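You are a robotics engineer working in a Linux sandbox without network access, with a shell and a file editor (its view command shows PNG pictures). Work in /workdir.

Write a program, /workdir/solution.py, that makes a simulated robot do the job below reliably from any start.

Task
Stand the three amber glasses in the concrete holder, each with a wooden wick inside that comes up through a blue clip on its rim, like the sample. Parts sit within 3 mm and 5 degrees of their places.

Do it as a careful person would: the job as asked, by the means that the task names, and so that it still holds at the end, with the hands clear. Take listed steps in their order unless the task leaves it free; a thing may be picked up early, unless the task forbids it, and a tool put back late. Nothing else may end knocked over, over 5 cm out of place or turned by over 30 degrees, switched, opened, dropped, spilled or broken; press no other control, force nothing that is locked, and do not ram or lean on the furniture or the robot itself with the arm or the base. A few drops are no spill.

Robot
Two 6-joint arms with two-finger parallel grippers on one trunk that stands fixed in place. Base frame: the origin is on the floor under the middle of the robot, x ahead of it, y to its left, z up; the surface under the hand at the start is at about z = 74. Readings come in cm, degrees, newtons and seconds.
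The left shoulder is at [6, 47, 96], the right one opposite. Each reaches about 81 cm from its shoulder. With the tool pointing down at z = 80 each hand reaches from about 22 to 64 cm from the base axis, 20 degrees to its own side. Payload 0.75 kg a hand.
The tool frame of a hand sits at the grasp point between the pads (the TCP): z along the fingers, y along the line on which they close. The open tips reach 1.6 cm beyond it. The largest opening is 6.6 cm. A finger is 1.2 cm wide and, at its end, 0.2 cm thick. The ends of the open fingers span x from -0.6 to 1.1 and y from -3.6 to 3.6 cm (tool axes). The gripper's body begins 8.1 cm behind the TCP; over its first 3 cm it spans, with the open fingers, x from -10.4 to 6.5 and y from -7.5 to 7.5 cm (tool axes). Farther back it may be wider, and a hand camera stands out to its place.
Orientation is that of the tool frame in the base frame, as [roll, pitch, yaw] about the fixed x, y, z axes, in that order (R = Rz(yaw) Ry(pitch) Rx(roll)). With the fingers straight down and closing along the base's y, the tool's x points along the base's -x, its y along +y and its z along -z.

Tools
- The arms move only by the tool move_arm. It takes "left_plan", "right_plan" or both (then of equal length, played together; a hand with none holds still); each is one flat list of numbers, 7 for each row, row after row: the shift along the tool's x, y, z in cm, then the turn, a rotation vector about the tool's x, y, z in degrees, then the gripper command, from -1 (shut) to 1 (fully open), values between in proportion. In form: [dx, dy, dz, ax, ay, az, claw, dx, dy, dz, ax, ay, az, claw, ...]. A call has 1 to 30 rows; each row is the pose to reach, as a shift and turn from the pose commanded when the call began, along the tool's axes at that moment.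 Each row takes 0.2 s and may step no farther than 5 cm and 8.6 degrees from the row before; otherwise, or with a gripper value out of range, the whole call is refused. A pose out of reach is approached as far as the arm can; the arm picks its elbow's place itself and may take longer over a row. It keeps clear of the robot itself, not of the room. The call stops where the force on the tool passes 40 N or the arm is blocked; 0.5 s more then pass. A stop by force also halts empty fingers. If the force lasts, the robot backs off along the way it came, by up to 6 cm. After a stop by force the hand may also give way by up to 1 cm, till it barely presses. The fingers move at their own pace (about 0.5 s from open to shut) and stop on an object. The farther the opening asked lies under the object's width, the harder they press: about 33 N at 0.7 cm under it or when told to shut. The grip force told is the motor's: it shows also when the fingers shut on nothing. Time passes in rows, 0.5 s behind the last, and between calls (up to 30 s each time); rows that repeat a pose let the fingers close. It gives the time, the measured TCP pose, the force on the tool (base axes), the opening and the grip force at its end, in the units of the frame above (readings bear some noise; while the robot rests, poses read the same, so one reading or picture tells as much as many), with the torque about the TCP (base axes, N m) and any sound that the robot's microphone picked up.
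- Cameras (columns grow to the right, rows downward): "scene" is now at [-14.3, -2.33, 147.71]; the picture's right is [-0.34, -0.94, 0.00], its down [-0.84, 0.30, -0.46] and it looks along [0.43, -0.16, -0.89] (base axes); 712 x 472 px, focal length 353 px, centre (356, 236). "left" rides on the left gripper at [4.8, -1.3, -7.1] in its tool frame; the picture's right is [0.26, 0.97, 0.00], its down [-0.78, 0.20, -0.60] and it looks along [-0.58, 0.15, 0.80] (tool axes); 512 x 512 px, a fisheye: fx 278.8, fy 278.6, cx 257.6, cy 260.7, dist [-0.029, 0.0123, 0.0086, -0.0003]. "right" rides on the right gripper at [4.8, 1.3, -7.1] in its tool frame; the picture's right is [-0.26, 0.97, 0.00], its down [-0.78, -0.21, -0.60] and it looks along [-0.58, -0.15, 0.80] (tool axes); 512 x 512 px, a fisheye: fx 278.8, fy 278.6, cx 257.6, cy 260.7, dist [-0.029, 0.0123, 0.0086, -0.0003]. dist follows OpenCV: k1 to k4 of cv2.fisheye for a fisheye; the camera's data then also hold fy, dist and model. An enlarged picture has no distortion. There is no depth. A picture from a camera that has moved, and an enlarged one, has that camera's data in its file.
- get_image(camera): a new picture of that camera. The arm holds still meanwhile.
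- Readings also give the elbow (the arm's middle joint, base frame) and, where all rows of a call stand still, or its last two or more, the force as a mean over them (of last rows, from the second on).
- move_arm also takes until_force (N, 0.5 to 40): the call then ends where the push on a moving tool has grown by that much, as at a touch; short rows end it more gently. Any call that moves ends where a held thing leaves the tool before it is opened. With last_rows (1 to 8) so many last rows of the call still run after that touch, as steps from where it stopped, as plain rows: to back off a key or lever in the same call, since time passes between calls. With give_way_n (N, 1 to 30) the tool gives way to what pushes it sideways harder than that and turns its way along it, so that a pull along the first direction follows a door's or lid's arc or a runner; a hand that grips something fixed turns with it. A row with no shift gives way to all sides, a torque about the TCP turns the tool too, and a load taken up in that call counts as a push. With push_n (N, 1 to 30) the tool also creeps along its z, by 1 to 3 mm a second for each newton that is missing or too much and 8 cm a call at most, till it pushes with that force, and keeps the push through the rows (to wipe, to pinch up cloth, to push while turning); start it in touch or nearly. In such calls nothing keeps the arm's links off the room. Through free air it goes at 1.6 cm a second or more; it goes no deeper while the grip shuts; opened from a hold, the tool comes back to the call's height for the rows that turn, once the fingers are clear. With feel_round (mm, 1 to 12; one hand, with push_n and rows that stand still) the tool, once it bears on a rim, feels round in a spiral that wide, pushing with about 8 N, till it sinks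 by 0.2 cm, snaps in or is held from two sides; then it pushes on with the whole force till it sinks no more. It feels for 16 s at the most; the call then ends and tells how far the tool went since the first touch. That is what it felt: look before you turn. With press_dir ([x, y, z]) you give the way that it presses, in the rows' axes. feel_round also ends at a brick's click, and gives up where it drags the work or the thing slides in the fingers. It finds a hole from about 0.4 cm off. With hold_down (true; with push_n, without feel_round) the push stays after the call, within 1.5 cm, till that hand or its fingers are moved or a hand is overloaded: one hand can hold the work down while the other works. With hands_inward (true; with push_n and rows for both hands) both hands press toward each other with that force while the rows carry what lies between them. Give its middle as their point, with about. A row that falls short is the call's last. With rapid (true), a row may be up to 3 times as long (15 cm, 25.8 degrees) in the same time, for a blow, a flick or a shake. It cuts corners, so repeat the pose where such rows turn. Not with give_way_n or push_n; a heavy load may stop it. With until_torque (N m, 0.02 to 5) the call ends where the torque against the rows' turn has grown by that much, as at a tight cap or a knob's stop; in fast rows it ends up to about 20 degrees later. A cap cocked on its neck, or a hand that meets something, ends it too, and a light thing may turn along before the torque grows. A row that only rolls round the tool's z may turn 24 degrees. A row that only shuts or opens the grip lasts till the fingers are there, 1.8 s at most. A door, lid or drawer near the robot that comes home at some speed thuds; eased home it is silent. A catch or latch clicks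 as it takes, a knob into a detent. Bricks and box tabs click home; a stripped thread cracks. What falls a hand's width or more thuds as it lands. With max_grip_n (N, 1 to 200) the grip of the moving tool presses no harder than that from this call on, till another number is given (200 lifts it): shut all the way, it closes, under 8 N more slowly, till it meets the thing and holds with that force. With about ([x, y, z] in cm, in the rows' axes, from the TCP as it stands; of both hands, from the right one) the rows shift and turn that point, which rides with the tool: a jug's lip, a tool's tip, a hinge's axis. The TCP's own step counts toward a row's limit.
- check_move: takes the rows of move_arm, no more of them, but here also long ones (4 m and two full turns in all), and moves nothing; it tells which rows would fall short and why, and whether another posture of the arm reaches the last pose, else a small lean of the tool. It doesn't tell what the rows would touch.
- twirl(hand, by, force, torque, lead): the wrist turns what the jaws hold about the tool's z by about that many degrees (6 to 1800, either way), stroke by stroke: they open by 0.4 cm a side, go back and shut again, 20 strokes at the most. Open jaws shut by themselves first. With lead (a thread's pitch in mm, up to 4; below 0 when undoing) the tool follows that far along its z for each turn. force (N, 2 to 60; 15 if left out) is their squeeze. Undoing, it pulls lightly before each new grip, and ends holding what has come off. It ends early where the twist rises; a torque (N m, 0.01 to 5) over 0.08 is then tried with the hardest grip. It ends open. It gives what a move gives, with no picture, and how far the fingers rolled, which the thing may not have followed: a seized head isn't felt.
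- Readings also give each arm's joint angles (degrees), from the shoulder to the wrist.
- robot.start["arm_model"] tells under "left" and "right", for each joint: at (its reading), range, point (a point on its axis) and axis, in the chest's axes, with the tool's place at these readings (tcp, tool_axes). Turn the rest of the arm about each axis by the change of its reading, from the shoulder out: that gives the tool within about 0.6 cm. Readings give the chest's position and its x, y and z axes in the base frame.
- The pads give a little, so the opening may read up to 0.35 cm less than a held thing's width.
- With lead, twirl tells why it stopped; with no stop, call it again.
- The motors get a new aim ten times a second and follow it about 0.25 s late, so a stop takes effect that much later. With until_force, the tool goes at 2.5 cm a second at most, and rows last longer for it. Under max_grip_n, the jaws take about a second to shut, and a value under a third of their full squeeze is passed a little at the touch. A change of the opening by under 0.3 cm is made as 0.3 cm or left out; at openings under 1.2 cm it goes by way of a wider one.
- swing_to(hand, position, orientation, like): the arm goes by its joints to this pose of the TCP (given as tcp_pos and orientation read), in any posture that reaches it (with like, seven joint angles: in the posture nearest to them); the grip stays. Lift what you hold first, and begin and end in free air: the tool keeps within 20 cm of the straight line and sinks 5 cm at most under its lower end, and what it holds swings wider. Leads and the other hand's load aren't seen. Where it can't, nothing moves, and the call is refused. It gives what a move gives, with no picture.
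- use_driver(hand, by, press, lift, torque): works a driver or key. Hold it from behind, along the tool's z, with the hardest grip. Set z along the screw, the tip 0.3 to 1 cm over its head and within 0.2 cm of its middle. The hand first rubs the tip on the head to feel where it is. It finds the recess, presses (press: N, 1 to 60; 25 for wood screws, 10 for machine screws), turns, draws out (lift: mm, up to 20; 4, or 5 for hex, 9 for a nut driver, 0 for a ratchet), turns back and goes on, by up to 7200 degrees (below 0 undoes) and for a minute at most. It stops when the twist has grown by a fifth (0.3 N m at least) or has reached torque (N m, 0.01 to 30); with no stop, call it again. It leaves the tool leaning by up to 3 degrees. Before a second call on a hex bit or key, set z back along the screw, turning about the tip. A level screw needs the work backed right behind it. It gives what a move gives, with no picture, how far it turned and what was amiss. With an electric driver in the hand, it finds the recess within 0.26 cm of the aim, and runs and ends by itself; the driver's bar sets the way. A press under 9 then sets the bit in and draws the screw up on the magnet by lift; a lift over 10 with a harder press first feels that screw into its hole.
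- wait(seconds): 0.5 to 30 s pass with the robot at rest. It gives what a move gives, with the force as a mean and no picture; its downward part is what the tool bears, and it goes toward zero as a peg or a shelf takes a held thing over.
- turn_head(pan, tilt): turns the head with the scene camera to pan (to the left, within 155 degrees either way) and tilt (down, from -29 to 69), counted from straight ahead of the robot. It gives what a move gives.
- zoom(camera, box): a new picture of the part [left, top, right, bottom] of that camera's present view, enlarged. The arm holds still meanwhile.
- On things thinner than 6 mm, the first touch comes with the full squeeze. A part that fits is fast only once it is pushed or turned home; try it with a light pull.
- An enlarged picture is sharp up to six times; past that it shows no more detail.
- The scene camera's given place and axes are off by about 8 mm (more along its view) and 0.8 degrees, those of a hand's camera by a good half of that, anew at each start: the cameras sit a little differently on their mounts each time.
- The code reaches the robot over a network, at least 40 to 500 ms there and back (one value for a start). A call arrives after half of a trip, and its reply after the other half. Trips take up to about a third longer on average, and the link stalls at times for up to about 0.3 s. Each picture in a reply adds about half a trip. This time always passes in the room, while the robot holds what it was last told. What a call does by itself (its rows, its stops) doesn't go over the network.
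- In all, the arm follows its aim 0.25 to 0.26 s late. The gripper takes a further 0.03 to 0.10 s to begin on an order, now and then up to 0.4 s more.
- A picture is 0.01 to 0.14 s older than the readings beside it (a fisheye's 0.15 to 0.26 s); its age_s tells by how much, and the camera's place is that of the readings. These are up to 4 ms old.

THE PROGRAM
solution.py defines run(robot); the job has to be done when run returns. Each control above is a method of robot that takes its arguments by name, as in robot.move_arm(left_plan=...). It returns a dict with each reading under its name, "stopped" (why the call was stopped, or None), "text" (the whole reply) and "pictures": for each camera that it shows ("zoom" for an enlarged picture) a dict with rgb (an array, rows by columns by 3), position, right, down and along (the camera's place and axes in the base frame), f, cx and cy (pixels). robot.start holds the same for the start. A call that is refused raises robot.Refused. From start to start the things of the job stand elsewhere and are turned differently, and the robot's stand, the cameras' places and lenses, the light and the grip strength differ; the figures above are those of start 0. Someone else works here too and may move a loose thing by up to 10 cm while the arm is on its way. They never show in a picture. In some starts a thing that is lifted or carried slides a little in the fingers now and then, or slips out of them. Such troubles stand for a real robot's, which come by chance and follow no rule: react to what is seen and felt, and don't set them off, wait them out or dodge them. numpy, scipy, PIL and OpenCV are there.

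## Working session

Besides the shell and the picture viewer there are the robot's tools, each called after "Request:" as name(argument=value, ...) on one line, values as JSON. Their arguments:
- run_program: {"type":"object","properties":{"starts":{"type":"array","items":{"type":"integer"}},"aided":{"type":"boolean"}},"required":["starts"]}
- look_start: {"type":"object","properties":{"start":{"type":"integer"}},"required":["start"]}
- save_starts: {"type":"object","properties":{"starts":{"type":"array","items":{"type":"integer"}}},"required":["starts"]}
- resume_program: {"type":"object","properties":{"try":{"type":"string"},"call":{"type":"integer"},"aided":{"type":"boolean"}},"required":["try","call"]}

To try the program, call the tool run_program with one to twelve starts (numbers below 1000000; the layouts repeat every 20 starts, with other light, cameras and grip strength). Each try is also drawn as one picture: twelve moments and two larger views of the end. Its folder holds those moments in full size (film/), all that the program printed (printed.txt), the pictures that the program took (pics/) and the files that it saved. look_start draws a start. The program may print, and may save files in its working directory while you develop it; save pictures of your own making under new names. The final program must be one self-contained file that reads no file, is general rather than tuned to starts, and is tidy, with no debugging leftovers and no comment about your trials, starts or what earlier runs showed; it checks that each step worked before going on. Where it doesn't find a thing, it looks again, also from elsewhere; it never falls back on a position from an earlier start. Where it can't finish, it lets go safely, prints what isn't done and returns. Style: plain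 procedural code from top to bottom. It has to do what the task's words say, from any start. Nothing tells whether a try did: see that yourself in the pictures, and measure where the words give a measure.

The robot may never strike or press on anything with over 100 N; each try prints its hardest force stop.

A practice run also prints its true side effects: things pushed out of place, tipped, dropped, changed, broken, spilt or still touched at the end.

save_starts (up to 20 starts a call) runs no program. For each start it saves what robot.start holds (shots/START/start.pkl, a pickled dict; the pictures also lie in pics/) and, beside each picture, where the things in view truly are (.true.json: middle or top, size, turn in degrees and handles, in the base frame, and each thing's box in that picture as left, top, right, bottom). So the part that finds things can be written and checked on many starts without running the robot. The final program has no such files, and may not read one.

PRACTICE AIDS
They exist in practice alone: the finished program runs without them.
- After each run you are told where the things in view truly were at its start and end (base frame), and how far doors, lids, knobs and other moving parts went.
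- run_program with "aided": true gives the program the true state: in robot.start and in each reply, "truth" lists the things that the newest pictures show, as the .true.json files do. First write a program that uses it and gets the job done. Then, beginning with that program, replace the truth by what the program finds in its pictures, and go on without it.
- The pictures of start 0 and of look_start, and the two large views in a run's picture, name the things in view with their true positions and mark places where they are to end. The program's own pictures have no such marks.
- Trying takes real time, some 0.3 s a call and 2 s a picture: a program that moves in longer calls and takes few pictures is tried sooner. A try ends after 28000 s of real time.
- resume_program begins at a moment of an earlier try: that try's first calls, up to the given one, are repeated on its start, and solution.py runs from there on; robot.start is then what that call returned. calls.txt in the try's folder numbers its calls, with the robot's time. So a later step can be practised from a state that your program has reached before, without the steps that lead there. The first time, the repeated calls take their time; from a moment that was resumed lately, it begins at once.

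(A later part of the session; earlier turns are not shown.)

```bash
cd /workdir && cat src/p2.py
```

```text
# ---------------------------------------------------------------- shapes
# Every thing has its origin in the middle of its top. An outline is a set of edge points, each
# with its direction, its outward side and the colour contrast to be expected across it.

KINDS = ('glass', 'wick', 'clip')
PART = dict(glass='glass', wick='wick', clip='clip', fallen='glass')
HEIGHT = dict(holder=2.2, glass=5.8, wick=9.3, clip=2.2, fallen=5.0)
POCKETS = (-8.2, 0.0, 8.2)
POCKET_DEPTH = 1.0
GLASS_RADIUS = 2.5
GLASS_FLOOR = 0.55
RACK_FLOOR = 0.8
RACK_TOP = 1.8
CLIP_ON_RIM = 1.4                     # from the clip's top down to where it bears

# A fallen glass has its mouth toward +x; this is the glass's own frame in it.
LYING = frame(turn(1, 90), (HEIGHT['glass'] / 2, 0, -GLASS_RADIUS))

DARKER = -np.ones(3) / 3
CONCRETE = np.array([0.3, 0.3, -1.6])
AMBER = np.array([1.0, 0.0, -1.0])
WOOD = np.array([0.9, -1.1, -0.1])
ANY_COLOUR = np.zeros(3)

SIZE = dict(holder=[12.52, 3.99, 2.64], glass=[2.5, 2.23, 2.24, 5.3], wick=[0.6, 0.08, 0.16, 0.35, 8.45, 1.115, 9.17],
            clip=[1.345, 1.38, 1.05, 0.395, 3.11, 2.61, 1.75, 2.92, 0.75, 0.195],
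            fingers=[-0.13, 0.87, 0.0, 0.19, 1.6, -1.93, 1.93, 0.5, 2.3])


def join(outlines):
    return [np.concatenate(column) for column in zip(*outlines)]


def only(outline, wanted):
    return [column[wanted] for column in outline]


def circle(radius, z, count=32, x=0.0):
    angle = np.arange(count) * 2 * np.pi / count
    return np.stack([x + radius * np.cos(angle), radius * np.sin(angle), np.full(count, z)], 1)


def box(xs, ys, zs):
    return np.array([(x, y, z) for x in xs for y in ys for z in zs], float)


def ring_edge(radius, z, contrast, count=60, x=0.0):
    outward = circle(1, 0, count)
    return circle(radius, z, count, x), np.cross(UP, outward), outward, np.tile(contrast, (count, 1))


def straight_edge(a, b, outward, contrast, count):
    a, b = np.array(a, float), np.array(b, float)
    points = a + (b - a) * (np.arange(count)[:, None] + 0.5) / count
    return [points] + [np.tile(v, (count, 1)) for v in ((b - a) / norm(b - a), outward, contrast)]


def silhouette(solids, eye, contrast, pitch, covers=()):
    """Outline of a union of convex solids as seen from the eye, less what the covers hide."""
    ahead = np.concatenate(solids).mean(0) - eye
    ahead /= norm(ahead)
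    across = np.linalg.svd(ahead[None])[2][1:]
    hulls = []
    for corners in list(solids) + list(covers):
        flat = (corners - eye) @ across.T / ((corners - eye) @ ahead)[:, None]
        order = cv2.convexHull(np.float32(flat * 1000), returnPoints=False)[:, 0]
        flat, sides = flat[order], flat[np.roll(order, -1)] - flat[order]
        normals = sides[:, ::-1] * [1, -1] / norm(sides, axis=1)[:, None]
        hulls.append((corners[order], flat, normals, norm(sides, axis=1)))
    outlines = []
    for i, (corners, _, normals, lengths) in enumerate(hulls[:len(solids)]):
        ends = np.r_[0, np.cumsum(lengths)]
        run = np.arange(0, ends[-1], pitch / norm(corners.mean(0) - eye))
        k = np.searchsorted(ends, run, 'right') - 1
        along, outward = (np.roll(corners, -1, 0) - corners)[k], normals[k] @ across
        points = corners[k] + along * ((run - ends[k]) / lengths[k])[:, None]
        beside = points + 0.03 * outward - eye
        beside = beside @ across.T / (beside @ ahead)[:, None]
        free = np.ones(len(points), bool)
        for _, flat, walls, _ in hulls[:i] + hulls[i + 1:]:
            free &= (beside @ walls.T > (flat * walls).sum(1)).any(1)
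        along = along / norm(along, axis=1)[:, None]
        outlines.append((points[free], along[free], outward[free], np.tile(contrast, (free.sum(), 1))))
    return join(outlines)


def holder_outline(eye):
    a, b, r = SIZE['holder']
    outlines = [ring_edge(r, 0, DARKER / 0.08, x=x) for x in POCKETS]
    for s in (-1, 1):
        # A side that faces the eye is darker than the top, and the top is darker than the table.
        outlines.append(straight_edge((-11.5, s * b, 0), (11.5, s * b, 0), (0, s, 0),
                                      (CONCRETE if s * eye[1] < b else -DARKER) / 0.08, 70))
        outlines.append(straight_edge((s * a, -3, 0), (s * a, 3, 0), (s, 0, 0),
                                      (CONCRETE if s * eye[0] < a else -DARKER) / 0.08, 36))
    return join(outlines)


def glass_outline(eye):
    """The rim's two edges, and the floor as far as it shows through the mouth."""
    outer, inner, floor, depth = SIZE['glass']
    ring = ring_edge(floor, -depth, AMBER / 0.15)
    mouth = ring[0] + (eye - ring[0]) * depth / (eye[2] + depth)
    return join([ring_edge(outer, 0, AMBER / 0.22, 120), ring_edge(inner, 0, -AMBER / 0.15, 40),
                 only(ring, norm(mouth, axis=1) < inner - 0.2)])


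def fallen_outline(eye):
    """The very edge of the wall looks clear."""
    solid = np.r_[circle(GLASS_RADIUS - 0.1, -0.05, 24), circle(GLASS_RADIUS - 0.1, 0.05 - HEIGHT['glass'], 24)]
    return silhouette([put(LYING, solid)], eye, (AMBER + DARKER) / 0.3, 0.12)


def held_wick_outline(eye):
    w, t, cut, drop, length, disc, depth = SIZE['wick']
    strip = np.r_[box((-w, w), (-t, t), (-length, -drop)), box((cut - w, w - cut), (-t, t), (0,))]
    return join([silhouette([strip], eye, (WOOD + DARKER / 3) / 0.08, 0.06),
                 silhouette([circle(disc, -depth)], eye, ANY_COLOUR, 0.06, [box((-w, w), (-t, t), (-depth, 0))])])


def wick_outline(eye):
    """A rack or a glass may hide the near half of the foot."""
    outline = held_wick_outline(eye)
    return only(outline, outline[3].any(1) | (outline[0][:, :2] @ eye[:2] < 0))


def wick_end_outline(eye):
    """The part that stands out above a clip."""
    outline = held_wick_outline(eye)
    return only(outline, outline[0][:, 2] > -2.4)


def clip_solids():
    hub, under, top, w, reach, inner, knee, toe, a, b = SIZE['clip']
    solids = [np.r_[circle(hub, -under), circle(hub, -0.08), circle(hub - 0.08, 0)]]
    hook = np.r_[box((-w, w), (inner, reach), (-top, -knee)), box((-w, w), (toe, reach), (-2.2,))]
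    for angle in (0, 120, 240):
        solids += [solid @ turn(2, angle).T for solid in (box((-w, w), (1, reach), (-under, -top)), hook)]
    return solids


def clip_outline(eye):
    return silhouette(clip_solids(), eye, -AMBER / 0.2, 0.08)


def finger_outline(eye):
    xa, xb, ya, yb, z, xc, xd, yc, yd = SIZE['fingers']
    finger = np.r_[box((xa, xb), (ya, yb), (z,)), box((xc, xd), (yc, yd), (-3.5,))] + [0, FULL_GAP / 2, 0]
    outline = join([silhouette([finger * [1, s, 1]], eye, DARKER / 0.25, 0.06) for s in (-1, 1)])
    return only(outline, outline[0][:, 2] > -2.6)


OUTLINE = dict(holder=holder_outline, glass=glass_outline, wick=wick_outline, clip=clip_outline)


# ---------------------------------------------------------------- pictures

def make_view(picture, camera):
    """A picture with its camera's pose; colours are taken relative to the white of the table."""
    rgb = cv2.GaussianBlur(picture['rgb'].astype(np.float32), (0, 0), 0.7)
    brightness = rgb.mean(2)
    rgb /= np.median(rgb[brightness >= np.percentile(brightness, 75)], axis=0)
    return dict(picture, rgb=rgb, clear=np.ones(brightness.shape, np.float32), camera=camera)


def project(view, points):
    """Pixels of points in the base frame."""
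    local = (points - view['camera'][:3, 3]) @ view['camera'][:3, :3]
    if view.get('model') == 'fisheye':
        radius = norm(local[..., :2], axis=-1) + 1e-9
        angle = np.arctan2(radius, local[..., 2])
        scale = angle * np.polyval([*view['dist'][::-1], 1], np.minimum(angle, 1.3) ** 2) / radius
    else:
        scale = 1 / np.maximum(local[..., 2], 1e-3)
    return local[..., :2] * scale[..., None] * [view['f'], view.get('fy', view['f'])] + [view['cx'], view['cy']]


def sample(image, pixels):
    return cv2.remap(image, np.float32(pixels), None, cv2.INTER_LINEAR, borderMode=cv2.BORDER_CONSTANT)


def covered(view, solids):
    """The view with the places of some convex solids left out."""
    clear = view['clear'].copy()
    shares = np.linspace(0, 1, 5)[:, None, None, None]
    for solid in solids:
        pixels = project(view, (solid * shares + solid[:, None] * (1 - shares)).reshape(-1, 3))
        hull = cv2.convexHull(np.int32(np.round(pixels)))
        cv2.fillConvexPoly(clear, hull, 0)
        cv2.polylines(clear, [hull], True, 0, 5)
    return dict(view, clear=clear)


def finger_solids(gap):
    """Both fingers in the tool frame, slice by slice."""
    xa, xb, ya, yb, z, xc, xd, yc, yd = SIZE['fingers']
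    tip, root = box((xa, xb), (ya, yb), (z,)), box((xc, xd), (yc, yd), (-3.5,))
    cuts = [tip + (root - tip) * share + [0, gap / 2, 0] for share in np.linspace(0, 1.5, 7)]
    return [np.r_[a, b] * [1, s, 1] for a, b in zip(cuts, cuts[1:]) for s in (-1, 1)]


def hand_view(arm, picture):
    tool = tool_pose(arm)
    return covered(make_view(picture, tool @ arm['mount']), [put(tool, s) for s in finger_solids(arm['gap'])])


def fit(view, outline, guess, doubt, search):
    """Draw an outline onto the edges of a picture.

    The doubt says how far the guess may be off along and about each of its axes, the search how far
    (cm) edges are sought. Gives the pose and the share of the visible outline that lies on edges.
    """
    pose, stiffness = guess, np.diag(1 / np.square(np.array(doubt, float)))
    widest = max(search * view['f'] / norm(guess[:3, 3] - view['camera'][:3, 3]), 2)
    for spread in np.r_[np.geomspace(widest, 1.2, int(2.5 * np.log(widest)) + 1), 1, 1]:
        points, along, outward, contrast = outline(put(inv(pose), view['camera'][:3, 3]))
        pixels = project(view, put(pose, points))
        normal = (project(view, put(pose, points + 0.01 * along)) - pixels)[:, ::-1] * [1, -1]
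        normal *= np.sign((normal * (project(view, put(pose, points + 0.01 * outward)) - pixels)).sum(1))[:, None]
        normal /= norm(normal, axis=1)[:, None] + 1e-12

        offsets = np.arange(-int(5 * spread) - 8, int(5 * spread) + 9) / 2
        spots = pixels[:, None] + offsets[:, None] * normal[:, None]
        colours, clear = sample(view['rgb'], spots), sample(view['clear'], spots) > 0.99
        change = (colours[:, :-4] - colours[:, 4:]) / (colours[:, abs(offsets) < 4].mean(1, keepdims=True) + 0.1)
        strength = np.where(contrast.any(1)[:, None], (change * contrast[:, None]).sum(2), norm(change, axis=2) / 0.15)
        before, here, after = strength[:, :-2], strength[:, 1:-1], strength[:, 2:]
        edges = np.clip(here, 0, 1) ** 2 * (here >= before) * (here > after) * clear[:, 3:-3]
        places = offsets[3:-3] + 0.25 * np.clip((before - after) / np.minimum(before - 2 * here + after, -1e-9), -1, 1)

        slopes = np.stack([((project(view, put(nudge(pose, 1e-3 * axis), points)) - pixels) * normal).sum(1) / 1e-3
                           for axis in np.eye(6)], 1)
        strayed, step = step_between(guess, pose), np.zeros(6)
        for _ in range(4):
            pull = edges * np.exp(-0.5 * ((places - (slopes @ step)[:, None]) / spread) ** 2)
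            total = pull.sum(1)
            trust = total / (total + 0.15)
            weighted = slopes.T * trust / (2 * spread) ** 2
            aims = (pull * places).sum(1) / (total + 1e-9)
            step = np.linalg.solve(weighted @ slopes + stiffness, weighted @ aims - stiffness @ strayed)
        pose = nudge(pose, step)
    seen = clear[:, len(offsets) // 2]
    view['fit'] = dict(pixels=pixels, normal=normal, trust=trust, seen=seen, miss=aims - slopes @ step, slopes=slopes, points=points, outline=outline)  # DEV
    hits = (trust > 0.6) / (1 + ((aims - slopes @ step) / 1.5) ** 2)
    return pose, hits[seen].sum() / max(seen.sum(), 0.2 * len(seen))


# ---------------------------------------------------------------- finding things

def grid(centre, half, cell):
    xs, ys = (c + np.arange(-h, h + cell / 2, cell) for c, h in zip(centre, np.broadcast_to(half, 2)))
    return np.stack(np.meshgrid(xs, ys, [0.0], indexing='ij'), -1)[:, :, 0]


def colour_map(view, contrast):
    return np.log(view['rgb'] + 0.1) @ np.float32(contrast)


def peaks(scores, places, least, spacing):
    """The places of the best scores, best first, with their cells."""
    scores, found = scores.copy(), []
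    while scores.max() > least and len(found) < 20:
        cell = np.unravel_index(scores.argmax(), scores.shape)
        found.append((places[cell], scores[cell], cell))
        scores[norm(places - places[cell], axis=2) < spacing] = least
    return found


def spot_holder(view, centre, half, yaws):
    """Rough pose of the holder, by matching its outline to the picture as seen from above."""
    cell, top = 0.25, TABLE + HEIGHT['holder']
    places = grid(centre, np.add(half, 14), cell) + top * UP
    pixels = project(view, places)
    slope = np.array(np.gradient(cv2.GaussianBlur(sample(colour_map(view, DARKER), pixels), (0, 0), 1.2)))
    slope *= (cv2.erode(sample(view['clear'], pixels), np.ones((5, 5))) > 0.99) / (norm(slope, axis=0) + 0.02)
    best = []
    for yaw in yaws:
        points, _, outward, contrast = holder_outline(put(inv(upright(*centre[:2], top, yaw)), view['camera'][:3, 3]))
        rows, columns = np.int32(np.round(points @ turn(2, yaw).T / cell) + 56).T[:2]
        inward = outward @ turn(2, yaw).T * np.sign(contrast[:, 2:])
        score = 0
        for axis in (0, 1):
            kernel = np.zeros((113, 113), np.float32)
            np.add.at(kernel, (rows, columns), inward[:, axis] / len(points))
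            score = score + cv2.matchTemplate(slope[axis], kernel, cv2.TM_CCORR)
        row, column = np.unravel_index(score.argmax(), score.shape)
        best.append((score.max(), upright(*places[row + 56, column + 56], yaw)))
    return max(best, key=lambda entry: entry[0])[1]


def spot_glasses(view, centre, half, top):
    """Rims: thin rings that are more amber, darker or (in glare) brighter than both their sides."""
    cell, margin = 0.1, 30
    places = grid(centre, np.add(half, margin * cell), cell) + top * UP
    pixels = project(view, places)
    amber, dark = (sample(colour_map(view, contrast), pixels) for contrast in (AMBER, DARKER))
    maps = np.array([amber / 0.15, dark / 0.15, -dark / 0.1])
    rows, columns = np.subtract(amber.shape, 2 * margin)
    score = 0
    for ray in circle(1, 0, 36):
        inner, rim, outer = (maps[:, a:a + rows, b:b + columns] for a, b in
                             (margin + np.int32(np.round(radius * ray[:2] / cell)) for radius in (2.1, 2.4, 2.7)))
        score = score + np.clip((rim - np.maximum(inner, outer)).max(0), 0, 1) / 36
    core = (slice(margin, -margin),) * 2
    score = score * np.clip(cv2.blur(amber, (31, 31))[core] / 0.15, 0, 1)
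    return [(upright(*place), value) for place, value, _ in peaks(score, places[core], 0.3, 4)]


def spot_wicks(view, centre, half, top):
    """Wicks: upright brown strips that end at the given height."""
    places = grid(centre, half, 0.12) + top * UP
    sideways = np.cross(places - view['camera'][:3, 3], UP)
    sideways *= 0.9 / (norm(sideways, axis=2, keepdims=True) + 1e-9)
    wood, score = colour_map(view, WOOD), 0
    for z, weight in [(z, 0.1) for z in np.linspace(-7.6, -0.9, 8)] + [(-0.2, 0.2), (0.7, -0.15), (1.3, -0.15)]:
        left, middle, right = (sample(wood, project(view, places + z * UP + s * sideways)) for s in (-1, 0, 1))
        ridge = np.minimum((middle - np.minimum(np.maximum(left, right), 0.38)) / 0.15, (middle - 0.2) / 0.2)
        score = score + weight * np.clip(ridge, 0, 1) * (middle > np.minimum(left, right) + 0.05)
    return [(upright(*place), value) for place, value, _ in peaks(cv2.blur(score, (2, 2)), places, 0.5, 1.5)]


def spot_clips(view, centre, half, top):
    """Clips: blue patches of the size of a hub and its arms."""
    places = grid(centre, np.add(half, 3), 0.15) + (top - 0.8) * UP
    blue = np.float32(sample(colour_map(view, -AMBER), project(view, places)) > 0.45)
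    score = cv2.GaussianBlur(blue, (0, 0), 8)[20:-20, 20:-20]
    return [(upright(*place[:2], top), value) for place, value, _ in peaks(score, places[20:-20, 20:-20], 0.3, 4)]


def spot_fallen(view, centre, half, top):
    """Glasses on their sides: deep amber patches of their size."""
    places = grid(centre, np.add(half, 6), 0.2) + (top - GLASS_RADIUS) * UP
    amber = np.float32(sample(colour_map(view, AMBER), project(view, places)) > 0.75)
    score = (cv2.GaussianBlur(amber, (0, 0), 7) - cv2.GaussianBlur(amber, (0, 0), 20))[30:-30, 30:-30]
    return [(upright(*place[:2], top), value) for place, value, _ in peaks(score, places[30:-30, 30:-30], 0.2, 4)]


SPOT = dict(glass=spot_glasses, wick=spot_wicks, clip=spot_clips, fallen=spot_fallen)


def clip_yaw(view, pose):
    """The three arms give the turn to within 120 degrees."""
    angles = np.arange(0, 360, 5)
    spots = turn(2, angles) @ np.array([(0, r, -1.1) for r in (1.9, 2.3, 2.7)]).T
    blue = sample(colour_map(view, -AMBER), project(view, put(pose, spots.transpose(0, 2, 1)))) > 0.45
    return pose @ upright(0, 0, 0, np.degrees(np.angle(blue.sum(1) @ np.exp(3j * np.radians(angles)))) / 3)


def clip_slot(view, pose):
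    """Of the three ways in which the arms fit, the one with the slot along x."""
    poses = [pose @ upright(0, 0, 0, yaw) for yaw in (0, 120, 240)]
    top = np.median(sample(view['rgb'], project(view, put(pose, circle(1.1, 0)))[None])[0], axis=0)
    slot = box((-0.65, -0.5, -0.35, 0.35, 0.5, 0.65), (-0.08, 0, 0.08), (0,))
    return max(poses, key=lambda p: abs(sample(view['rgb'], project(view, put(p, slot))[None]) - top).sum())


def mouth_first(view, pose):
    """A fallen glass with its mouth toward +x. Seen from the base's side, the far end is far yellower."""
    if put(inv(pose), view['camera'][:3, 3])[0] > 0:
        pose = pose @ upright(0, 0, 0, 180)
    discs = [np.concatenate([circle(radius, z, 12) for radius in (0.5, 1, 1.5)]) for z in (0, -HEIGHT['glass'])]
    far, near = np.median(sample(colour_map(view, (-1, 2, -1)), project(view, put(pose @ LYING, discs))), axis=1)
    note('mouth', far=far, near=near, call=view['call'], pose=pose)  # DEV
    return pose if far - near > 0.17 else pose @ upright(0, 0, 0, 180)


def best_fit(view, outline, guesses, doubt, search):
    return max((fit(view, outline, guess, doubt, search) for guess in guesses), key=lambda found: found[1])


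def refine(view, kind, pose):
    """Exact pose of a thing from its rough place, with the quality of the match."""
    if kind == 'glass':
        return fit(view, glass_outline, pose, (1, 1, 0.4, 3, 3, 0.1), 0.5)
    if kind == 'clip':
        pose, quality = fit(view, clip_outline, clip_yaw(view, pose), (1, 1, 0.4, 4, 4, 20), 0.6)
        return clip_slot(view, pose), quality
    turned = [pose @ upright(0, 0, 0, yaw) for yaw in range(0, 180, 30)]
    if kind == 'fallen':
        return best_fit(view, fallen_outline, turned, (1, 1, 0.15, 0.1, 1, 15), 0.7)
    return best_fit(view, wick_outline, turned, (0.7, 0.7, 0.25, 0.7, 0.7, 25), 0.2)


def find(view, kind, guess, half, least):
    """Things of a kind within half cm of the guess and at its height, the clearest first."""
    places = [guess] + [pose for pose, _ in SPOT[kind](view, guess[:2, 3], half, guess[2, 3])]
    found = []
    for pose, quality in sorted((refine(view, kind, place) for place in places), key=lambda entry: -entry[1]):
        if quality > least and abs(pose[2, 3] - guess[2, 3]) < 1.2 and all(apart(pose, p) > 2.5 for p in found):
            found.append(pose)
    return found


def find_holder(view, centre, half, yaws, doubt):
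    pose, _ = fit(view, holder_outline, spot_holder(view, centre, half, yaws), doubt, 1.2)
    return fit(view, holder_outline, pose, doubt, 0.5)
```

```bash
cd /workdir && cat src/p3.py
```

```text
# ---------------------------------------------------------------- planning
# The bench holds the arms, the holder's pose and the things. A thing has a kind, a pose and, once
# it is in its place, the number of its pocket as its seat.

AZIMUTHS = np.arange(-180, 180, 10)
TILTS = np.r_[-40, 0:40:5, 50]
STEEP = (TILTS[:, None] < 0) | (TILTS[:, None] > 35)   # going from one to the other stands a fallen glass up
GRIP_POINT = np.array([0.37, 0.0, 1.1])
GRIP = dict(glass=dict(depth=1.7, width=4.92, wide=6.6, loose=6.0, force=22),
            wick=dict(depth=0.9, width=0.1, wide=2.8, loose=2.2, force=25),
            clip=dict(depth=0.35, width=2.5, wide=4.4, loose=4.0, force=18),
            fallen=dict(depth=2.5, width=4.92, wide=6.6, loose=6.3, force=22))
RADIUS = dict(glass=2.5, wick=0.7, clip=3.1, fallen=3.8)
SEATED_TOP = dict(glass=HEIGHT['glass'] - POCKET_DEPTH,
                  wick=GLASS_FLOOR + HEIGHT['wick'] - POCKET_DEPTH,
                  clip=HEIGHT['glass'] + CLIP_ON_RIM - POCKET_DEPTH)
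LOOSE_TOP = {kind: TABLE + HEIGHT[kind] + RACK_FLOOR * (kind == 'wick') for kind in PART}
ABOVE_ALL = TABLE + 15


def seat_pose(bench, seat, kind):
    return raised(upright(*put(bench['holder'], (POCKETS[seat], 0, 0))), SEATED_TOP[kind])


def seated(bench, seat, kind):
    return next((thing for thing in bench['things'] if thing['seat'] == seat and thing['kind'] == kind), None)


def on_holder(bench, pose):
    return all(abs(put(inv(bench['holder']), pose[:3, 3])[:2]) < SIZE['holder'][:2])


def stack_at(bench, pose):
    return [thing for thing in bench['things'] if apart(thing['pose'], pose) < 2]


def obstacles(bench, spared=()):
    """Everything on the table as upright cylinders: x, y, top and radius."""
    rows = [(*put(bench['holder'], (x, 0, 0)), 4.6) for x in (-10, -5, 0, 5, 10)] + bench['fixtures']
    return np.array(rows + [(*thing['pose'][:3, 3], RADIUS[thing['kind']]) for thing in bench['things']
                            if not any(thing is other for other in spared)])


def hand_points(gap):
    """Points on those sides of the hand that can meet something."""
    return np.concatenate(finger_solids(gap) + [box((-3, 0, 3), np.linspace(-7.5, 7.5, 9), (-8.1,)),
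                                                box((4, 6.8), (-3, -1, 1, 3), (-6.4, -8.7, -11)),
                                                box((-10.4, -8, -5.5), (-2.5, 0, 2.5), (-8.1,))])


def put_all(poses, points):
    return np.einsum('...ij,nj->...ni', poses[..., :3, :3], points) + poses[..., None, :3, 3]


def bare(bench, points):
    """For each point, whether the head's camera shows bare table under it."""
    pixels = project(bench['scene'], points * [1, 1, 0] + TABLE * UP)
    colours = sample(bench['scene']['rgb'], pixels.reshape(len(pixels), -1, 2)).reshape(points.shape)
    return (colours.min(-1) > 0.7) & (np.ptp(colours, axis=-1) < 0.2)


def clearance(poses, points, blocks):
    """For each pose, the least distance of its points from the cylinders."""
    points = put_all(poses, points)
    least = np.full(points.shape[:-2], np.inf)
    for x, y, top, radius in blocks:
        beside = np.hypot(points[..., 0] - x, points[..., 1] - y) - radius
        least = np.minimum(least, np.maximum(beside, points[..., 2] - top).min(-1))
    return least


def grip_pose(kind, pose, azimuth, tilt):
    """The tool's pose on a thing; arrays of angles give an array of poses."""
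    axes = hand_axes(azimuth, tilt)
    depth = GRIP[kind]['depth'] - 0.4 * abs(np.sin(np.radians(tilt)))
    poses = np.tile(np.eye(4), axes.shape[:-2] + (1, 1))
    poses[..., :3, :3] = axes
    poses[..., :3, 3] = pose[:3, 3] - np.multiply.outer(depth, UP) - axes @ GRIP_POINT
    return poses


def grip_costs(bench, kind, pose, spared):
    """How awkward it is to hold a thing at this place, for each arm, tilt and azimuth."""
    poses = grip_pose(kind, pose, AZIMUTHS, TILTS[:, None])
    room = clearance(poses, hand_points(GRIP[kind]['wide']), obstacles(bench, spared))
    # A steep hand's body comes low: behind the holder, among other people's things, it needs bare table.
    body = put_all(poses, box((-10.4, 6.8), (-3, 0, 3), (-6.4, -8.1, -11)))
    safe = bare(bench, body) | (body[..., 2] > TABLE + 12) | (body[..., 0] < bench['holder'][0, 3] + 3)
    allowed = ~STEEP | (kind == 'fallen') & safe.all(-1)
    costs = []
    for arm in bench['arms']:
        ends = np.array([poses, raised(poses, 7)])
        waist, shoulder, _, roll, pitch, _ = np.moveaxis(inverse(arm, ends), -1, 0)
        stretch = norm(wrist_of(arm, ends), axis=-1).max(0)
        twist = wrap(AZIMUTHS - arm['side'] * waist[0])
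        cost = ((TILTS[:, None] / 25) ** 2 + (twist / 90) ** 2 + np.maximum(stretch - 55.5, 0) ** 2 / 5
                + np.maximum(2.2 - room, 0) ** 2 * 1.5)
        for setback in bench['setbacks']:
            if setback['kind'] == kind and setback['arm'] is arm and apart(setback['pose'], pose) < 2.5:
                cost += 4 * np.exp(-(wrap(AZIMUTHS - setback['azimuth']) / 25) ** 2
                                   - ((TILTS[:, None] - setback['tilt']) / 15) ** 2)
        possible = (allowed & (stretch < STRETCH - 0.8) & (stretch > 24) & (room > 0.4) & (abs(twist) < 115)
                    & (abs(AZIMUTHS) < 165) & ((shoulder < 67) & (abs(roll) < 80) & (pitch > 20) & (pitch < 112)).all(0))
        costs.append(np.where(possible, cost, np.inf))
    return np.array(costs)


def pick_costs(costs, kind, yaw):
    """A wick is taken by its faces; a fallen glass by its sides, and a steep hand leans toward its mouth."""
    askew = abs(wrap(AZIMUTHS - yaw, 180))
    if kind == 'fallen':
        wrong_end = STEEP & (TILTS[:, None] * np.cos(np.radians(AZIMUTHS - yaw)) > 0)
        return np.where((askew > 8) | wrong_end, np.inf, costs)
    return costs + np.where(askew < 22, (askew / 12) ** 2, np.inf) if kind == 'wick' else costs


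def best_move(picks, places, turns):
    """The cheapest way from one place to another, the hand turning by one of the given angles."""
    turns = np.asarray(turns)
    ends = np.int32(np.round(wrap(AZIMUTHS[:, None] + turns) / 10 + 18)) % len(AZIMUTHS)
    total = picks[..., None] + places[..., ends]
    arm, tilt, start, way = np.unravel_index(total.argmin(), total.shape)
    return dict(cost=total.min(), arm=arm, tilt=TILTS[tilt], start=AZIMUTHS[start],
                end=wrap(AZIMUTHS[start] + turns[way]))


def final_turns(bench, seat, kind, yaw):
    """A clip's slot must end along its wick; glasses and wicks may end turned anyhow."""
    if kind != 'clip':
        return AZIMUTHS
    return yaw_of(seated(bench, seat, 'wick')['pose']) - yaw + np.array([0, 180])


def free_spots(bench, thing, nearby):
    """Bare places on the near side of the holder for setting a thing down: five in the middle, some close by."""
    places = grid((bench['holder'][0, 3] - 13, 0), (6, 38), 2).reshape(-1, 3) + TABLE * UP
    patch = places[:, None] + np.concatenate([circle(radius, 0, 16) for radius in (1, 2.5, 4)])
    blocks = obstacles(bench, [thing])
    room = (norm(places[:, None, :2] - blocks[:, :2], axis=2) - blocks[:, 3]).min(1)
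    free, spots = bare(bench, patch).all(1) & (room > 4), []
    for y, count in ((0, 5), (thing['pose'][1, 3], nearby)):
        merit = free * (150 + 2 * np.minimum(room, 7) - abs(places[:, 1] - y) - 0.3 * places[:, 0])
        spots += [place for place, _, _ in peaks(merit[None], places[None], 0, 5)[:count]]
    return [upright(*place[:2], TABLE + HEIGHT[thing['kind']]) for place in np.unique(spots, axis=0)]


def plan_rescue(bench, thing):
    """A fallen glass is stood up on a free spot, or first laid there in a handier way."""
    yaw = yaw_of(thing['pose'])
    picks = pick_costs(grip_costs(bench, 'fallen', thing['pose'], [thing]), 'fallen', yaw)
    spots = [(spot, grip_costs(bench, 'fallen', spot, [thing])) for spot in free_spots(bench, thing, 14)]
    moves, anywhere = [dict(cost=np.inf)], np.full(picks.shape, np.inf)
    for spot, lying in spots:
        standing = np.where(STEEP, lying[:, ::-1], np.inf)
        anywhere = np.minimum(anywhere, standing)
        moves.append(dict(best_move(picks, standing, AZIMUTHS), place=upright(*spot[:2, 3], LOOSE_TOP['glass']), stand=True))
    for spot, lying in spots:
        for angle in AZIMUTHS[::2]:
            first = best_move(picks, lying, [angle])
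            then = best_move(pick_costs(lying, 'fallen', yaw + angle), anywhere, AZIMUTHS)
            moves.append(dict(first, cost=first['cost'] + 5 + then['cost'], place=spot))
    return dict(min(moves, key=lambda move: move['cost']), seat=None)


def plan_move(bench, thing, seat):
    """The next move of a thing toward a seat: straight there, or to a spot for another grip.

    Without a seat the thing is only set aside.
    """
    kind, yaw = thing['kind'], yaw_of(thing['pose'])
    if kind == 'fallen' and not any(arm['load'] is thing for arm in bench['arms']):
        return plan_rescue(bench, thing)
    picks = pick_costs(grip_costs(bench, kind, thing['pose'], [thing] + stack_at(bench, thing['pose'])), kind, yaw)
    for number, arm in enumerate(bench['arms']):
        if arm['load'] is thing:
            azimuth, tilt = hand_angles(tool_pose(arm))[0], hand_angles(inv(arm['hold']))[1]
            picks[:] = np.inf
            picks[number, abs(TILTS - tilt).argmin(), abs(wrap(AZIMUTHS - azimuth)).argmin()] = 0
    best = dict(cost=np.inf)
    if seat is not None:
        target = seat_pose(bench, seat, kind)
        places = grip_costs(bench, kind, target, [thing] + stack_at(bench, target))
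        best = dict(best_move(picks, places, final_turns(bench, seat, kind, yaw)), seat=seat, place=target)
    for spot in free_spots(bench, thing, 2) if best['cost'] > 6 else []:
        there = grip_costs(bench, kind, spot, [thing])
        for angle in AZIMUTHS[::2]:
            first = best_move(picks, there, [angle])
            cost = first['cost'] + 5
            if seat is not None:
                cost += best_move(pick_costs(there, kind, first['end']), places,
                                  final_turns(bench, seat, kind, yaw + angle))['cost']
            if cost < best['cost']:
                best = dict(first, cost=cost, seat=None, place=spot)
    return best


def view_pose(arm, point, height, swing=0, extra=0):
    """A pose from which the hand's camera sees a point from some height above it."""
    for tilt in range(0, 45, 5):
        axes = hand_axes(heading(point - arm['shoulder']) + swing, min(tilt + extra, 40))
        ray = axes @ [-0.4, 0, 0.92]
        pose = frame(axes, point + ray * height / ray[2] - axes @ arm['mount'][:3, 3])
        if norm(wrist_of(arm, pose)) < STRETCH - 1.5:
            break
    return within_reach(arm, raised(pose, max(ABOVE_ALL - pose[2, 3], 0)))


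def travel(robot, bench, arm, goal):
    """Rise, cross over at the lowest clear height and sink to the goal."""
    start, load = tool_pose(arm), arm['load']
    points, lowest = hand_points(arm['gap']), ABOVE_ALL * (apart(start, goal) > 3)
    if load:
        foot = np.concatenate([circle(max(RADIUS[load['kind']], 1.1) * share, -HEIGHT[load['kind']], 12) for share in (0, 0.5, 1)])
        points, lowest = np.r_[points, put(arm['hold'], foot)], 0
    blocks = np.r_[obstacles(bench, [load]), [(0, 0, TABLE, 200)]]
    for height in np.arange(max(min(start[2, 3], goal[2, 3]), lowest), TABLE + 30, 0.7):
        ends = [raised(pose, max(height - pose[2, 3], 0)) for pose in (start, goal)]
        ends = [pose if norm(wrist_of(arm, pose)) < STRETCH else within_reach(arm, pose) for pose in ends]
        if clearance(np.array(blend(arm, *ends, np.linspace(0, 1, 30))), points, blocks).min() > 1.6:
            break
    return glide(robot, arm, ends + [goal], 2.5 if load else 4.0)


def park(robot, bench, arm):
    if apart(tool_pose(arm), park_pose(arm)) > 3:
        travel(robot, bench, arm, park_pose(arm))


def call_arm(robot, bench, arm):
    """One arm works at a time; the other waits at the side."""
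    for other in bench['arms']:
        if other is not arm:
            park(robot, bench, other)
    return arm


def aim_camera(robot, bench, point, height, swing=0, extra=0, arm=None):
    """Bring an empty hand, the nearer one unless told which, to where its camera sees a point."""
    empty = [other for other in bench['arms'] if not other['load']]
    arm = call_arm(robot, bench, arm or min(empty, key=lambda other: norm(point - other['shoulder'])))
    if arm['claw'] < 1:
        set_fingers(robot, arm, FULL_GAP)
    travel(robot, bench, arm, view_pose(arm, point, height, swing, extra))
    return arm
```

```bash
cd /workdir && sed -n 1,300p src/p4.py
```

```text
# ---------------------------------------------------------------- taking stock

FLAT = (2, 2, 0.01, 0.01, 0.01, 5)
HOLDER_VIEWS = ((22, 0, 0), (21, 50, 0), (19, 20, 20), (26, -25, 15), (21, -50, 0))
SWINGS = (0, 40, -40)


def hand_picture(robot, arm):
    return robot.get_image(camera=arm['hand'])['pictures'][arm['hand']]


def look(robot, arm):
    return hand_view(arm, hand_picture(robot, arm))


def scene_view(robot, bench):
    """Two enlarged pictures side by side that show the table, with the arms out of the way."""
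    for arm in bench['arms']:
        park(robot, bench, arm)
    whole = robot.start['pictures']['scene']
    rows, columns = whole['rgb'].shape[:2]
    width = int(0.68 * whole['f'])
    height = round(width * rows / columns)
    top = (rows - height) // 2
    left, right = (robot.zoom(camera='scene', box=[x, top, x + width, top + height])['pictures']['zoom']
                   for x in (columns // 2 - width, columns // 2))
    axes = Rotation.from_matrix(np.stack([left[name] for name in ('right', 'down', 'along')], 1)).as_matrix()
    return make_view(dict(left, rgb=np.hstack([left['rgb'], right['rgb']])),
                     frame(axes, left['position'] + bench['scene_shift']))


def sight_holder(robot, bench, arm):
    """See the holder from all round with one hand; the fingers in view tell how its camera sits."""
    shots = []
    for height, swing, extra in HOLDER_VIEWS:
        aim_camera(robot, bench, bench['holder'][:3, 3], height, swing, extra, arm)
        shots.append((arm['q'], hand_picture(robot, arm)))
    slips = [step_between(np.eye(4), fit(make_view(picture, arm['mount']), finger_outline, np.eye(4),
                                         (0.4, 0.4, 0.4, 0.35, 0.35, 0.35), 0.8)[0]) for _, picture in shots]
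    arm['mount'] = inv(nudge(np.eye(4), np.median(slips, axis=0))) @ arm['mount']
    sights, holder = [], bench['holder']
    for q, picture in shots:
        view = hand_view(dict(arm, q=q), picture)
        fits = [find_holder(view, holder[:2, 3], (half, half), yaw_of(holder) + np.arange(-9, 10, 3), (2, 2, 2, 15, 15, 15))
                for half in (2, 4, 7)]
        pose, quality = max(fits, key=lambda entry: entry[1])
        note('sight', arm=dict(arm, q=q), call=picture['call'], pose=pose, quality=quality)  # DEV
        if quality > 0.72:
            sights.append((q, inv(view['camera']) @ pose))
    return sights


def calibrate(robot, bench):
    """Find the joints' zero errors with which all sightings agree on where the holder is."""
    arms, rough = bench['arms'], bench['holder']
    sights = [(i, *sight) for i in (1, 0) for sight in sight_holder(robot, bench, arms[i])]

    def unpack(x):
        mounts = [nudge(np.eye(4), np.r_[0, 0, 0, slip]) @ arm['mount'] for arm, slip in zip(arms, x[12:18].reshape(2, 3))]
        return x[:12].reshape(2, 6), mounts, upright(x[18], x[19], rough[2, 3], x[20])

    def misses(x):
        zeros, mounts, holder = unpack(x)
        errors = [step_between(holder, forward(arms[i], q + zeros[i]) @ mounts[i] @ seen) for i, q, seen in sights]
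        return np.r_[x[:12] / 2, x[12:18] / 0.3, (np.reshape(errors, (-1, 6)) / (0.08, 0.08, 0.1, 0.7, 0.3, 0.2)).ravel()]

    result = least_squares(misses, np.r_[np.zeros(18), rough[:2, 3], yaw_of(rough)], loss='soft_l1', f_scale=2)
    agreeing = [i for (i, _, _), miss in zip(sights, result.fun[18:].reshape(-1, 6)) if norm(miss) < 6]
    say('calibrated', len(sights), len(agreeing), round(result.cost))  # DEV
    if min(agreeing.count(0), agreeing.count(1)) < 3:
        return False
    zeros, mounts, bench['holder'] = unpack(result.x)
    for arm, zero, mount in zip(arms, zeros, mounts):
        arm.update(zero=zero, mount=mount)
    bench['scene_shift'] = bench['holder'][:3, 3] - rough[:3, 3]
    note('calibrated', bench=dict(bench, scene=None), misses=misses(result.x))  # DEV
    return True


def move_holder(bench, pose):
    change = pose @ inv(bench['holder'])
    for thing in bench['things']:
        if on_holder(bench, thing['pose']):
            thing['pose'] = change @ thing['pose']
    bench['holder'] = pose


def follow_holder(robot, bench):
    """If the holder has been moved, find it anew, first with the head's camera and then from near."""
    old, ends = bench['holder'], box((-12, 12), (0,), (0,))
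    rough, quality = find_holder(bench['scene'], old[:2, 3], (12, 12), yaw_of(old) + np.arange(-45, 46, 5), FLAT)
    note('holder', quality=quality, shift=norm(put(rough, ends) - put(old, ends), axis=1).max())  # DEV
    if quality < 0.35 or norm(put(rough, ends) - put(old, ends), axis=1).max() < 1:
        return
    say('holder moved', rough[:2, 3])  # DEV
    move_holder(bench, rough)
    view = look(robot, aim_camera(robot, bench, rough[:3, 3], 22))
    exact, quality = find_holder(view, rough[:2, 3], (2, 2), yaw_of(rough) + np.arange(-6, 7, 3), FLAT)
    if quality > 0.4:
        move_holder(bench, exact)


def on_a_glass(view, pose):
    """Whether there is amber under the arms of a clip."""
    ring = put(pose, np.array([circle(radius, -CLIP_ON_RIM) for radius in (1.8, 2.2)]))
    return (sample(colour_map(view, AMBER), project(view, ring)) > 0.2).mean() > 0.33


def table_area(bench):
    return (bench['holder'][0, 3] - 4, 2), (19, 55)


def mark_sample(bench):
    """The sample is the glass that has a clip on it already; it is left alone."""
    for pose, _ in spot_clips(bench['scene'], *table_area(bench), TABLE + 8.4):
        if on_a_glass(bench['scene'], pose):
            bench['samples'].append(pose)
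            bench['fixtures'] += [(*pose[:2, 3], TABLE + 11.2, 3.3), (*pose[:2, 3], TABLE + 1.5, 8)]


def times_missed(bench, kind, pose):
    """How often a hand's camera has failed to find such a thing here."""
    return sum(missed == kind and apart(place, pose) < 2.5 for missed, place in bench['misses'])


def spot_loose(view, kind, centre, half):
    """Poses of what looks like a loose thing of this kind, the likeliest first."""
    if kind == 'wick':
        return find(view, kind, upright(*centre, LOOSE_TOP[kind]), half, 0.72)
    if kind == 'clip':
        return [pose for pose, _ in spot_clips(view, centre, half, LOOSE_TOP[kind]) if not on_a_glass(view, pose)]
    rated = [(refine(view, shape, pose)[1] - handicap, *pose[:2, 3]) for shape, handicap in (('glass', 0), ('fallen', 0.2))
             for pose, _ in SPOT[shape](view, centre, half, LOOSE_TOP[shape])]
    return [upright(x, y, LOOSE_TOP[kind]) for quality, x, y in sorted(rated, reverse=True) if quality > 0.28]


def add_loose(bench, view, centre, half, before=()):
    """Fill up the list of things from a view; a thing that was known before keeps its exact pose."""
    for kind in KINDS:
        alike = [thing for thing in bench['things'] if PART[thing['kind']] == kind]
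        for pose in spot_loose(view, kind, centre, half) if len(alike) < 3 else []:
            if (len(alike) == 3 or on_holder(bench, pose) or times_missed(bench, kind, pose) >= len(SWINGS)
                    or any(apart(pose, other) < 4 for other in bench['samples'])
                    or any(apart(pose, other['pose']) < (4.3 if kind == 'glass' else 2.5) for other in alike)):
                continue
            known = [thing for thing in before if PART[thing['kind']] == kind and apart(thing['pose'], pose) < 2]
            alike.append(known[0] if known else dict(kind=kind, pose=pose, seat=None))
            bench['things'].append(alike[-1])
            if kind == 'wick' and not known:
                bench['fixtures'].append((*pose[:2, 3], TABLE + RACK_TOP, 3.2))


def survey(robot, bench):
    """List the things on the table anew from the head's camera."""
    bench['scene'] = scene_view(robot, bench)
    follow_holder(robot, bench)
    before = bench['things']
    bench['things'] = [thing for thing in before
                       if thing['seat'] is not None or any(arm['load'] is thing for arm in bench['arms'])
                       or on_holder(bench, thing['pose']) and times_missed(bench, thing['kind'], thing['pose']) < len(SWINGS)]
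    add_loose(bench, bench['scene'], *table_area(bench), before)
    note('survey', bench=dict(bench, scene=None))  # DEV
    say('survey', *(sum(t['kind'] == k and t['seat'] is None for t in bench['things']) for k in KINDS), 'sample', len(bench['samples']))  # DEV


def search_table(robot, bench):
    """Look over the table with the hands' cameras for what the head's camera didn't show."""
    for x, y in ((33, -32), (49, -32), (49, -11), (33, -11), (33, 11), (49, 11), (49, 32), (33, 32)):
        if len(bench['things']) < 3 * len(KINDS):
            add_loose(bench, look(robot, aim_camera(robot, bench, np.array([x, y, TABLE]), 30)), (x, y), (12, 14))


def set_up(robot, bench):
    """Find the holder, calibrate the arms on it and take stock; tells whether that worked."""
    for arm in bench['arms']:
        anchor(robot, arm)
        glide(robot, arm, [park_pose(arm)], 4)
    for pan in (0, 0, 20, -20):
        robot.turn_head(pan=pan, tilt=53)
        bench['holder'], quality = find_holder(scene_view(robot, bench), (45, 0), (20, 30), range(0, 180, 6), FLAT)
        note('holder', quality=quality, shift=0)  # DEV
        if quality > 0.35 and calibrate(robot, bench):
            bench['scene'] = scene_view(robot, bench)
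            mark_sample(bench)
            add_loose(bench, bench['scene'], *table_area(bench))
            note('survey', bench=dict(bench, scene=None))  # DEV
            return True
    return False


# ---------------------------------------------------------------- checking

def sound_parts(view, bench, seat):
    """How many of a seat's things, counted from the glass up, this view shows to sit as they should."""
    glass, wick, clip = (seated(bench, seat, kind) for kind in KINDS)
    note('check', glass=glass, wick=wick, clip=clip, camera=view['camera'], call=view['call'])  # DEV
    if clip:
        hub, hub_quality = fit(view, clip_outline, clip['pose'], (0.4, 0.4, 0.4, 5, 5, 10), 0.5)
        guess = raised(upright(*hub[:3, 3], yaw_of(hub)), SEATED_TOP['wick'] - SEATED_TOP['clip'])
        _, end_quality = fit(view, wick_end_outline, guess, (0.15, 0.1, 0.2, 1, 1, 5), 0.3)
        view = covered(view, [put(hub, solid) for solid in clip_solids()])
    rim, quality = fit(view, glass_outline, glass['pose'], (0.4, 0.4, 0.3, 4, 4, 0.1), 0.5)
    sunk = rim[2, 3] - seat_pose(bench, seat, 'glass')[2, 3]
    say(' check', seat, 'rim %.2f lean %.1f z %.2f' % (quality, lean_of(rim), sunk))  # DEV
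    if quality < 0.45 or lean_of(rim) > 4.5 or abs(sunk) > 0.6:
        return 0
    if not wick:
        glass['pose'] = upright(*rim[:3, 3])
        return 1
    if not clip:
        guess = upright(*rim[:3, 3] + (SEATED_TOP['wick'] - SEATED_TOP['glass']) * UP, yaw_of(wick['pose']))
        top, quality = fit(view, wick_outline, guess, (0.3, 0.3, 0.03, 0.3, 0.3, 0.2), 0.2)
        say(' check', seat, 'wick %.2f' % quality, (top - rim)[:2, 3])  # DEV
        if quality > 0.5:
            wick['pose'] = frame(position=(glass['pose'] - rim)[:3, 3]) @ top
        return 1 + (quality > 0.5 and apart(top, rim) < 0.25)
    say(' check', seat, 'clip %.2f end %.2f lean %.1f' % (hub_quality, end_quality, lean_of(hub)), (hub - rim)[:3, 3])  # DEV
    if hub_quality < 0.55 or end_quality < 0.55:
        return 1
    return 2 + (apart(hub, rim) < 0.4 and abs(hub[2, 3] - rim[2, 3] - CLIP_ON_RIM) < 0.3 and lean_of(hub) < 4.5)


def check_seat(robot, bench, seat, arm=None):
    """Look at a seat, from further sides if in doubt. What sits amiss, and all above it, counts as loose."""
    stack = [thing for thing in (seated(bench, seat, kind) for kind in KINDS) if thing]
    sound = sound_parts(look(robot, arm), bench, seat) if arm else 0
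    for swing in SWINGS:
        if sound < len(stack):
            view = look(robot, aim_camera(robot, bench, stack[0]['pose'][:3, 3], 15, swing))
            sound = max(sound, sound_parts(view, bench, seat))
    for thing in stack[sound:]:
        say('amiss', seat, thing['kind'])  # DEV
        thing['seat'] = None
    return sound == len(stack)


def check_seats(robot, bench):
    order = sorted(range(3), key=lambda seat: seat_pose(bench, seat, 'glass')[1, 3])
    return all([check_seat(robot, bench, seat) for seat in order])


# ---------------------------------------------------------------- handling

ENTRY_DEPTH = dict(glass=POCKET_DEPTH, wick=HEIGHT['glass'] - GLASS_FLOOR, clip=SEATED_TOP['wick'] - SEATED_TOP['glass'])


def relocate(view, thing, half):
    """Update a loose thing from a hand's view; tells whether it is still about where it was."""
    found = find(view, thing['kind'], thing['pose'], half, 0.48 if PART[thing['kind']] == 'glass' else 0.6)
    found = sorted((pose for pose in found if apart(pose, thing['pose']) < 1.5 * half),
                   key=lambda pose: apart(pose, thing['pose']))
    note('relocate', thing=thing, found=found, camera=view['camera'], call=view['call'])  # DEV
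    if found:
        reverse = thing['kind'] == 'fallen' and found[0][:3, 0] @ thing['pose'][:3, 0] < 0
        thing['pose'] = found[0] @ upright(0, 0, 0, 180 * reverse)
    return bool(found)


def cross_sights(sights):
    """Two views from different sides tell where a wick is, and so whether it is on the table, in the rack or on it."""
    normals = np.array([np.cross(UP, pose[:3, 3] - view['camera'][:3, 3])[:2] for view, pose in sights])
    place = np.linalg.solve(normals, [normal @ pose[:2, 3] for normal, (_, pose) in zip(normals, sights)])
    options = []
    for floor in (0, RACK_FLOOR, RACK_TOP):
        for _, seen in sights:
            guess = upright(*place, TABLE + floor + HEIGHT['wick'], yaw_of(seen))
            fits = [fit(view, wick_outline, guess, (0.06, 0.06, 0.06, 0.3, 0.3, 5), 0.15) for view, _ in sights]
            options.append((fits[0][1] + fits[1][1], guess))
    note('cross', options=options, sights=[(view['call'], pose) for view, pose in sights])  # DEV
    return max(options, key=lambda option: option[0])[1]


def examine_fallen(robot, bench, thing, arm, view):
    """Whether a glass lies here on its side. Two more views, along its axis, must agree on where its mouth is."""
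    floor = bench['holder'][2, 3] if on_holder(bench, thing['pose']) else TABLE
    lying, poses = dict(kind='fallen', pose=upright(*thing['pose'][:2, 3], floor + HEIGHT['fallen'])), []
    if not relocate(view, lying, 3.5):
        return False
    middle = lying['pose'][:3, 3] - GLASS_RADIUS * UP
    swing = wrap(yaw_of(lying['pose']) - heading(middle - arm['shoulder']), 180)
    for side in (12, -12):
        view = look(robot, aim_camera(robot, bench, middle, 15, swing + side, 15, arm))
        sight = view['camera'][:3, 3] - middle
        if not relocate(view, lying, 1.5) or abs(sight @ lying['pose'][:3, 0]) < 0.33 * norm(sight):
            return False
        poses.append(mouth_first(view, lying['pose']))
    say('fallen', poses[1][:3, 3], yaw_of(poses[0]), yaw_of(poses[1]))  # DEV
    if abs(wrap(yaw_of(poses[0]) - yaw_of(poses[1]))) > 12:
        return False
    thing.update(kind='fallen', pose=poses[1])
    return True


def examine(robot, bench, thing, arm):
    """Look at a thing from near, and from other sides after each miss; tells whether it is there."""
    kind, pose, sights = thing['kind'], thing['pose'], []
    swing = SWINGS[times_missed(bench, kind, pose) % len(SWINGS)]
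    for side in (30, -30) if kind == 'wick' else (0,):
```

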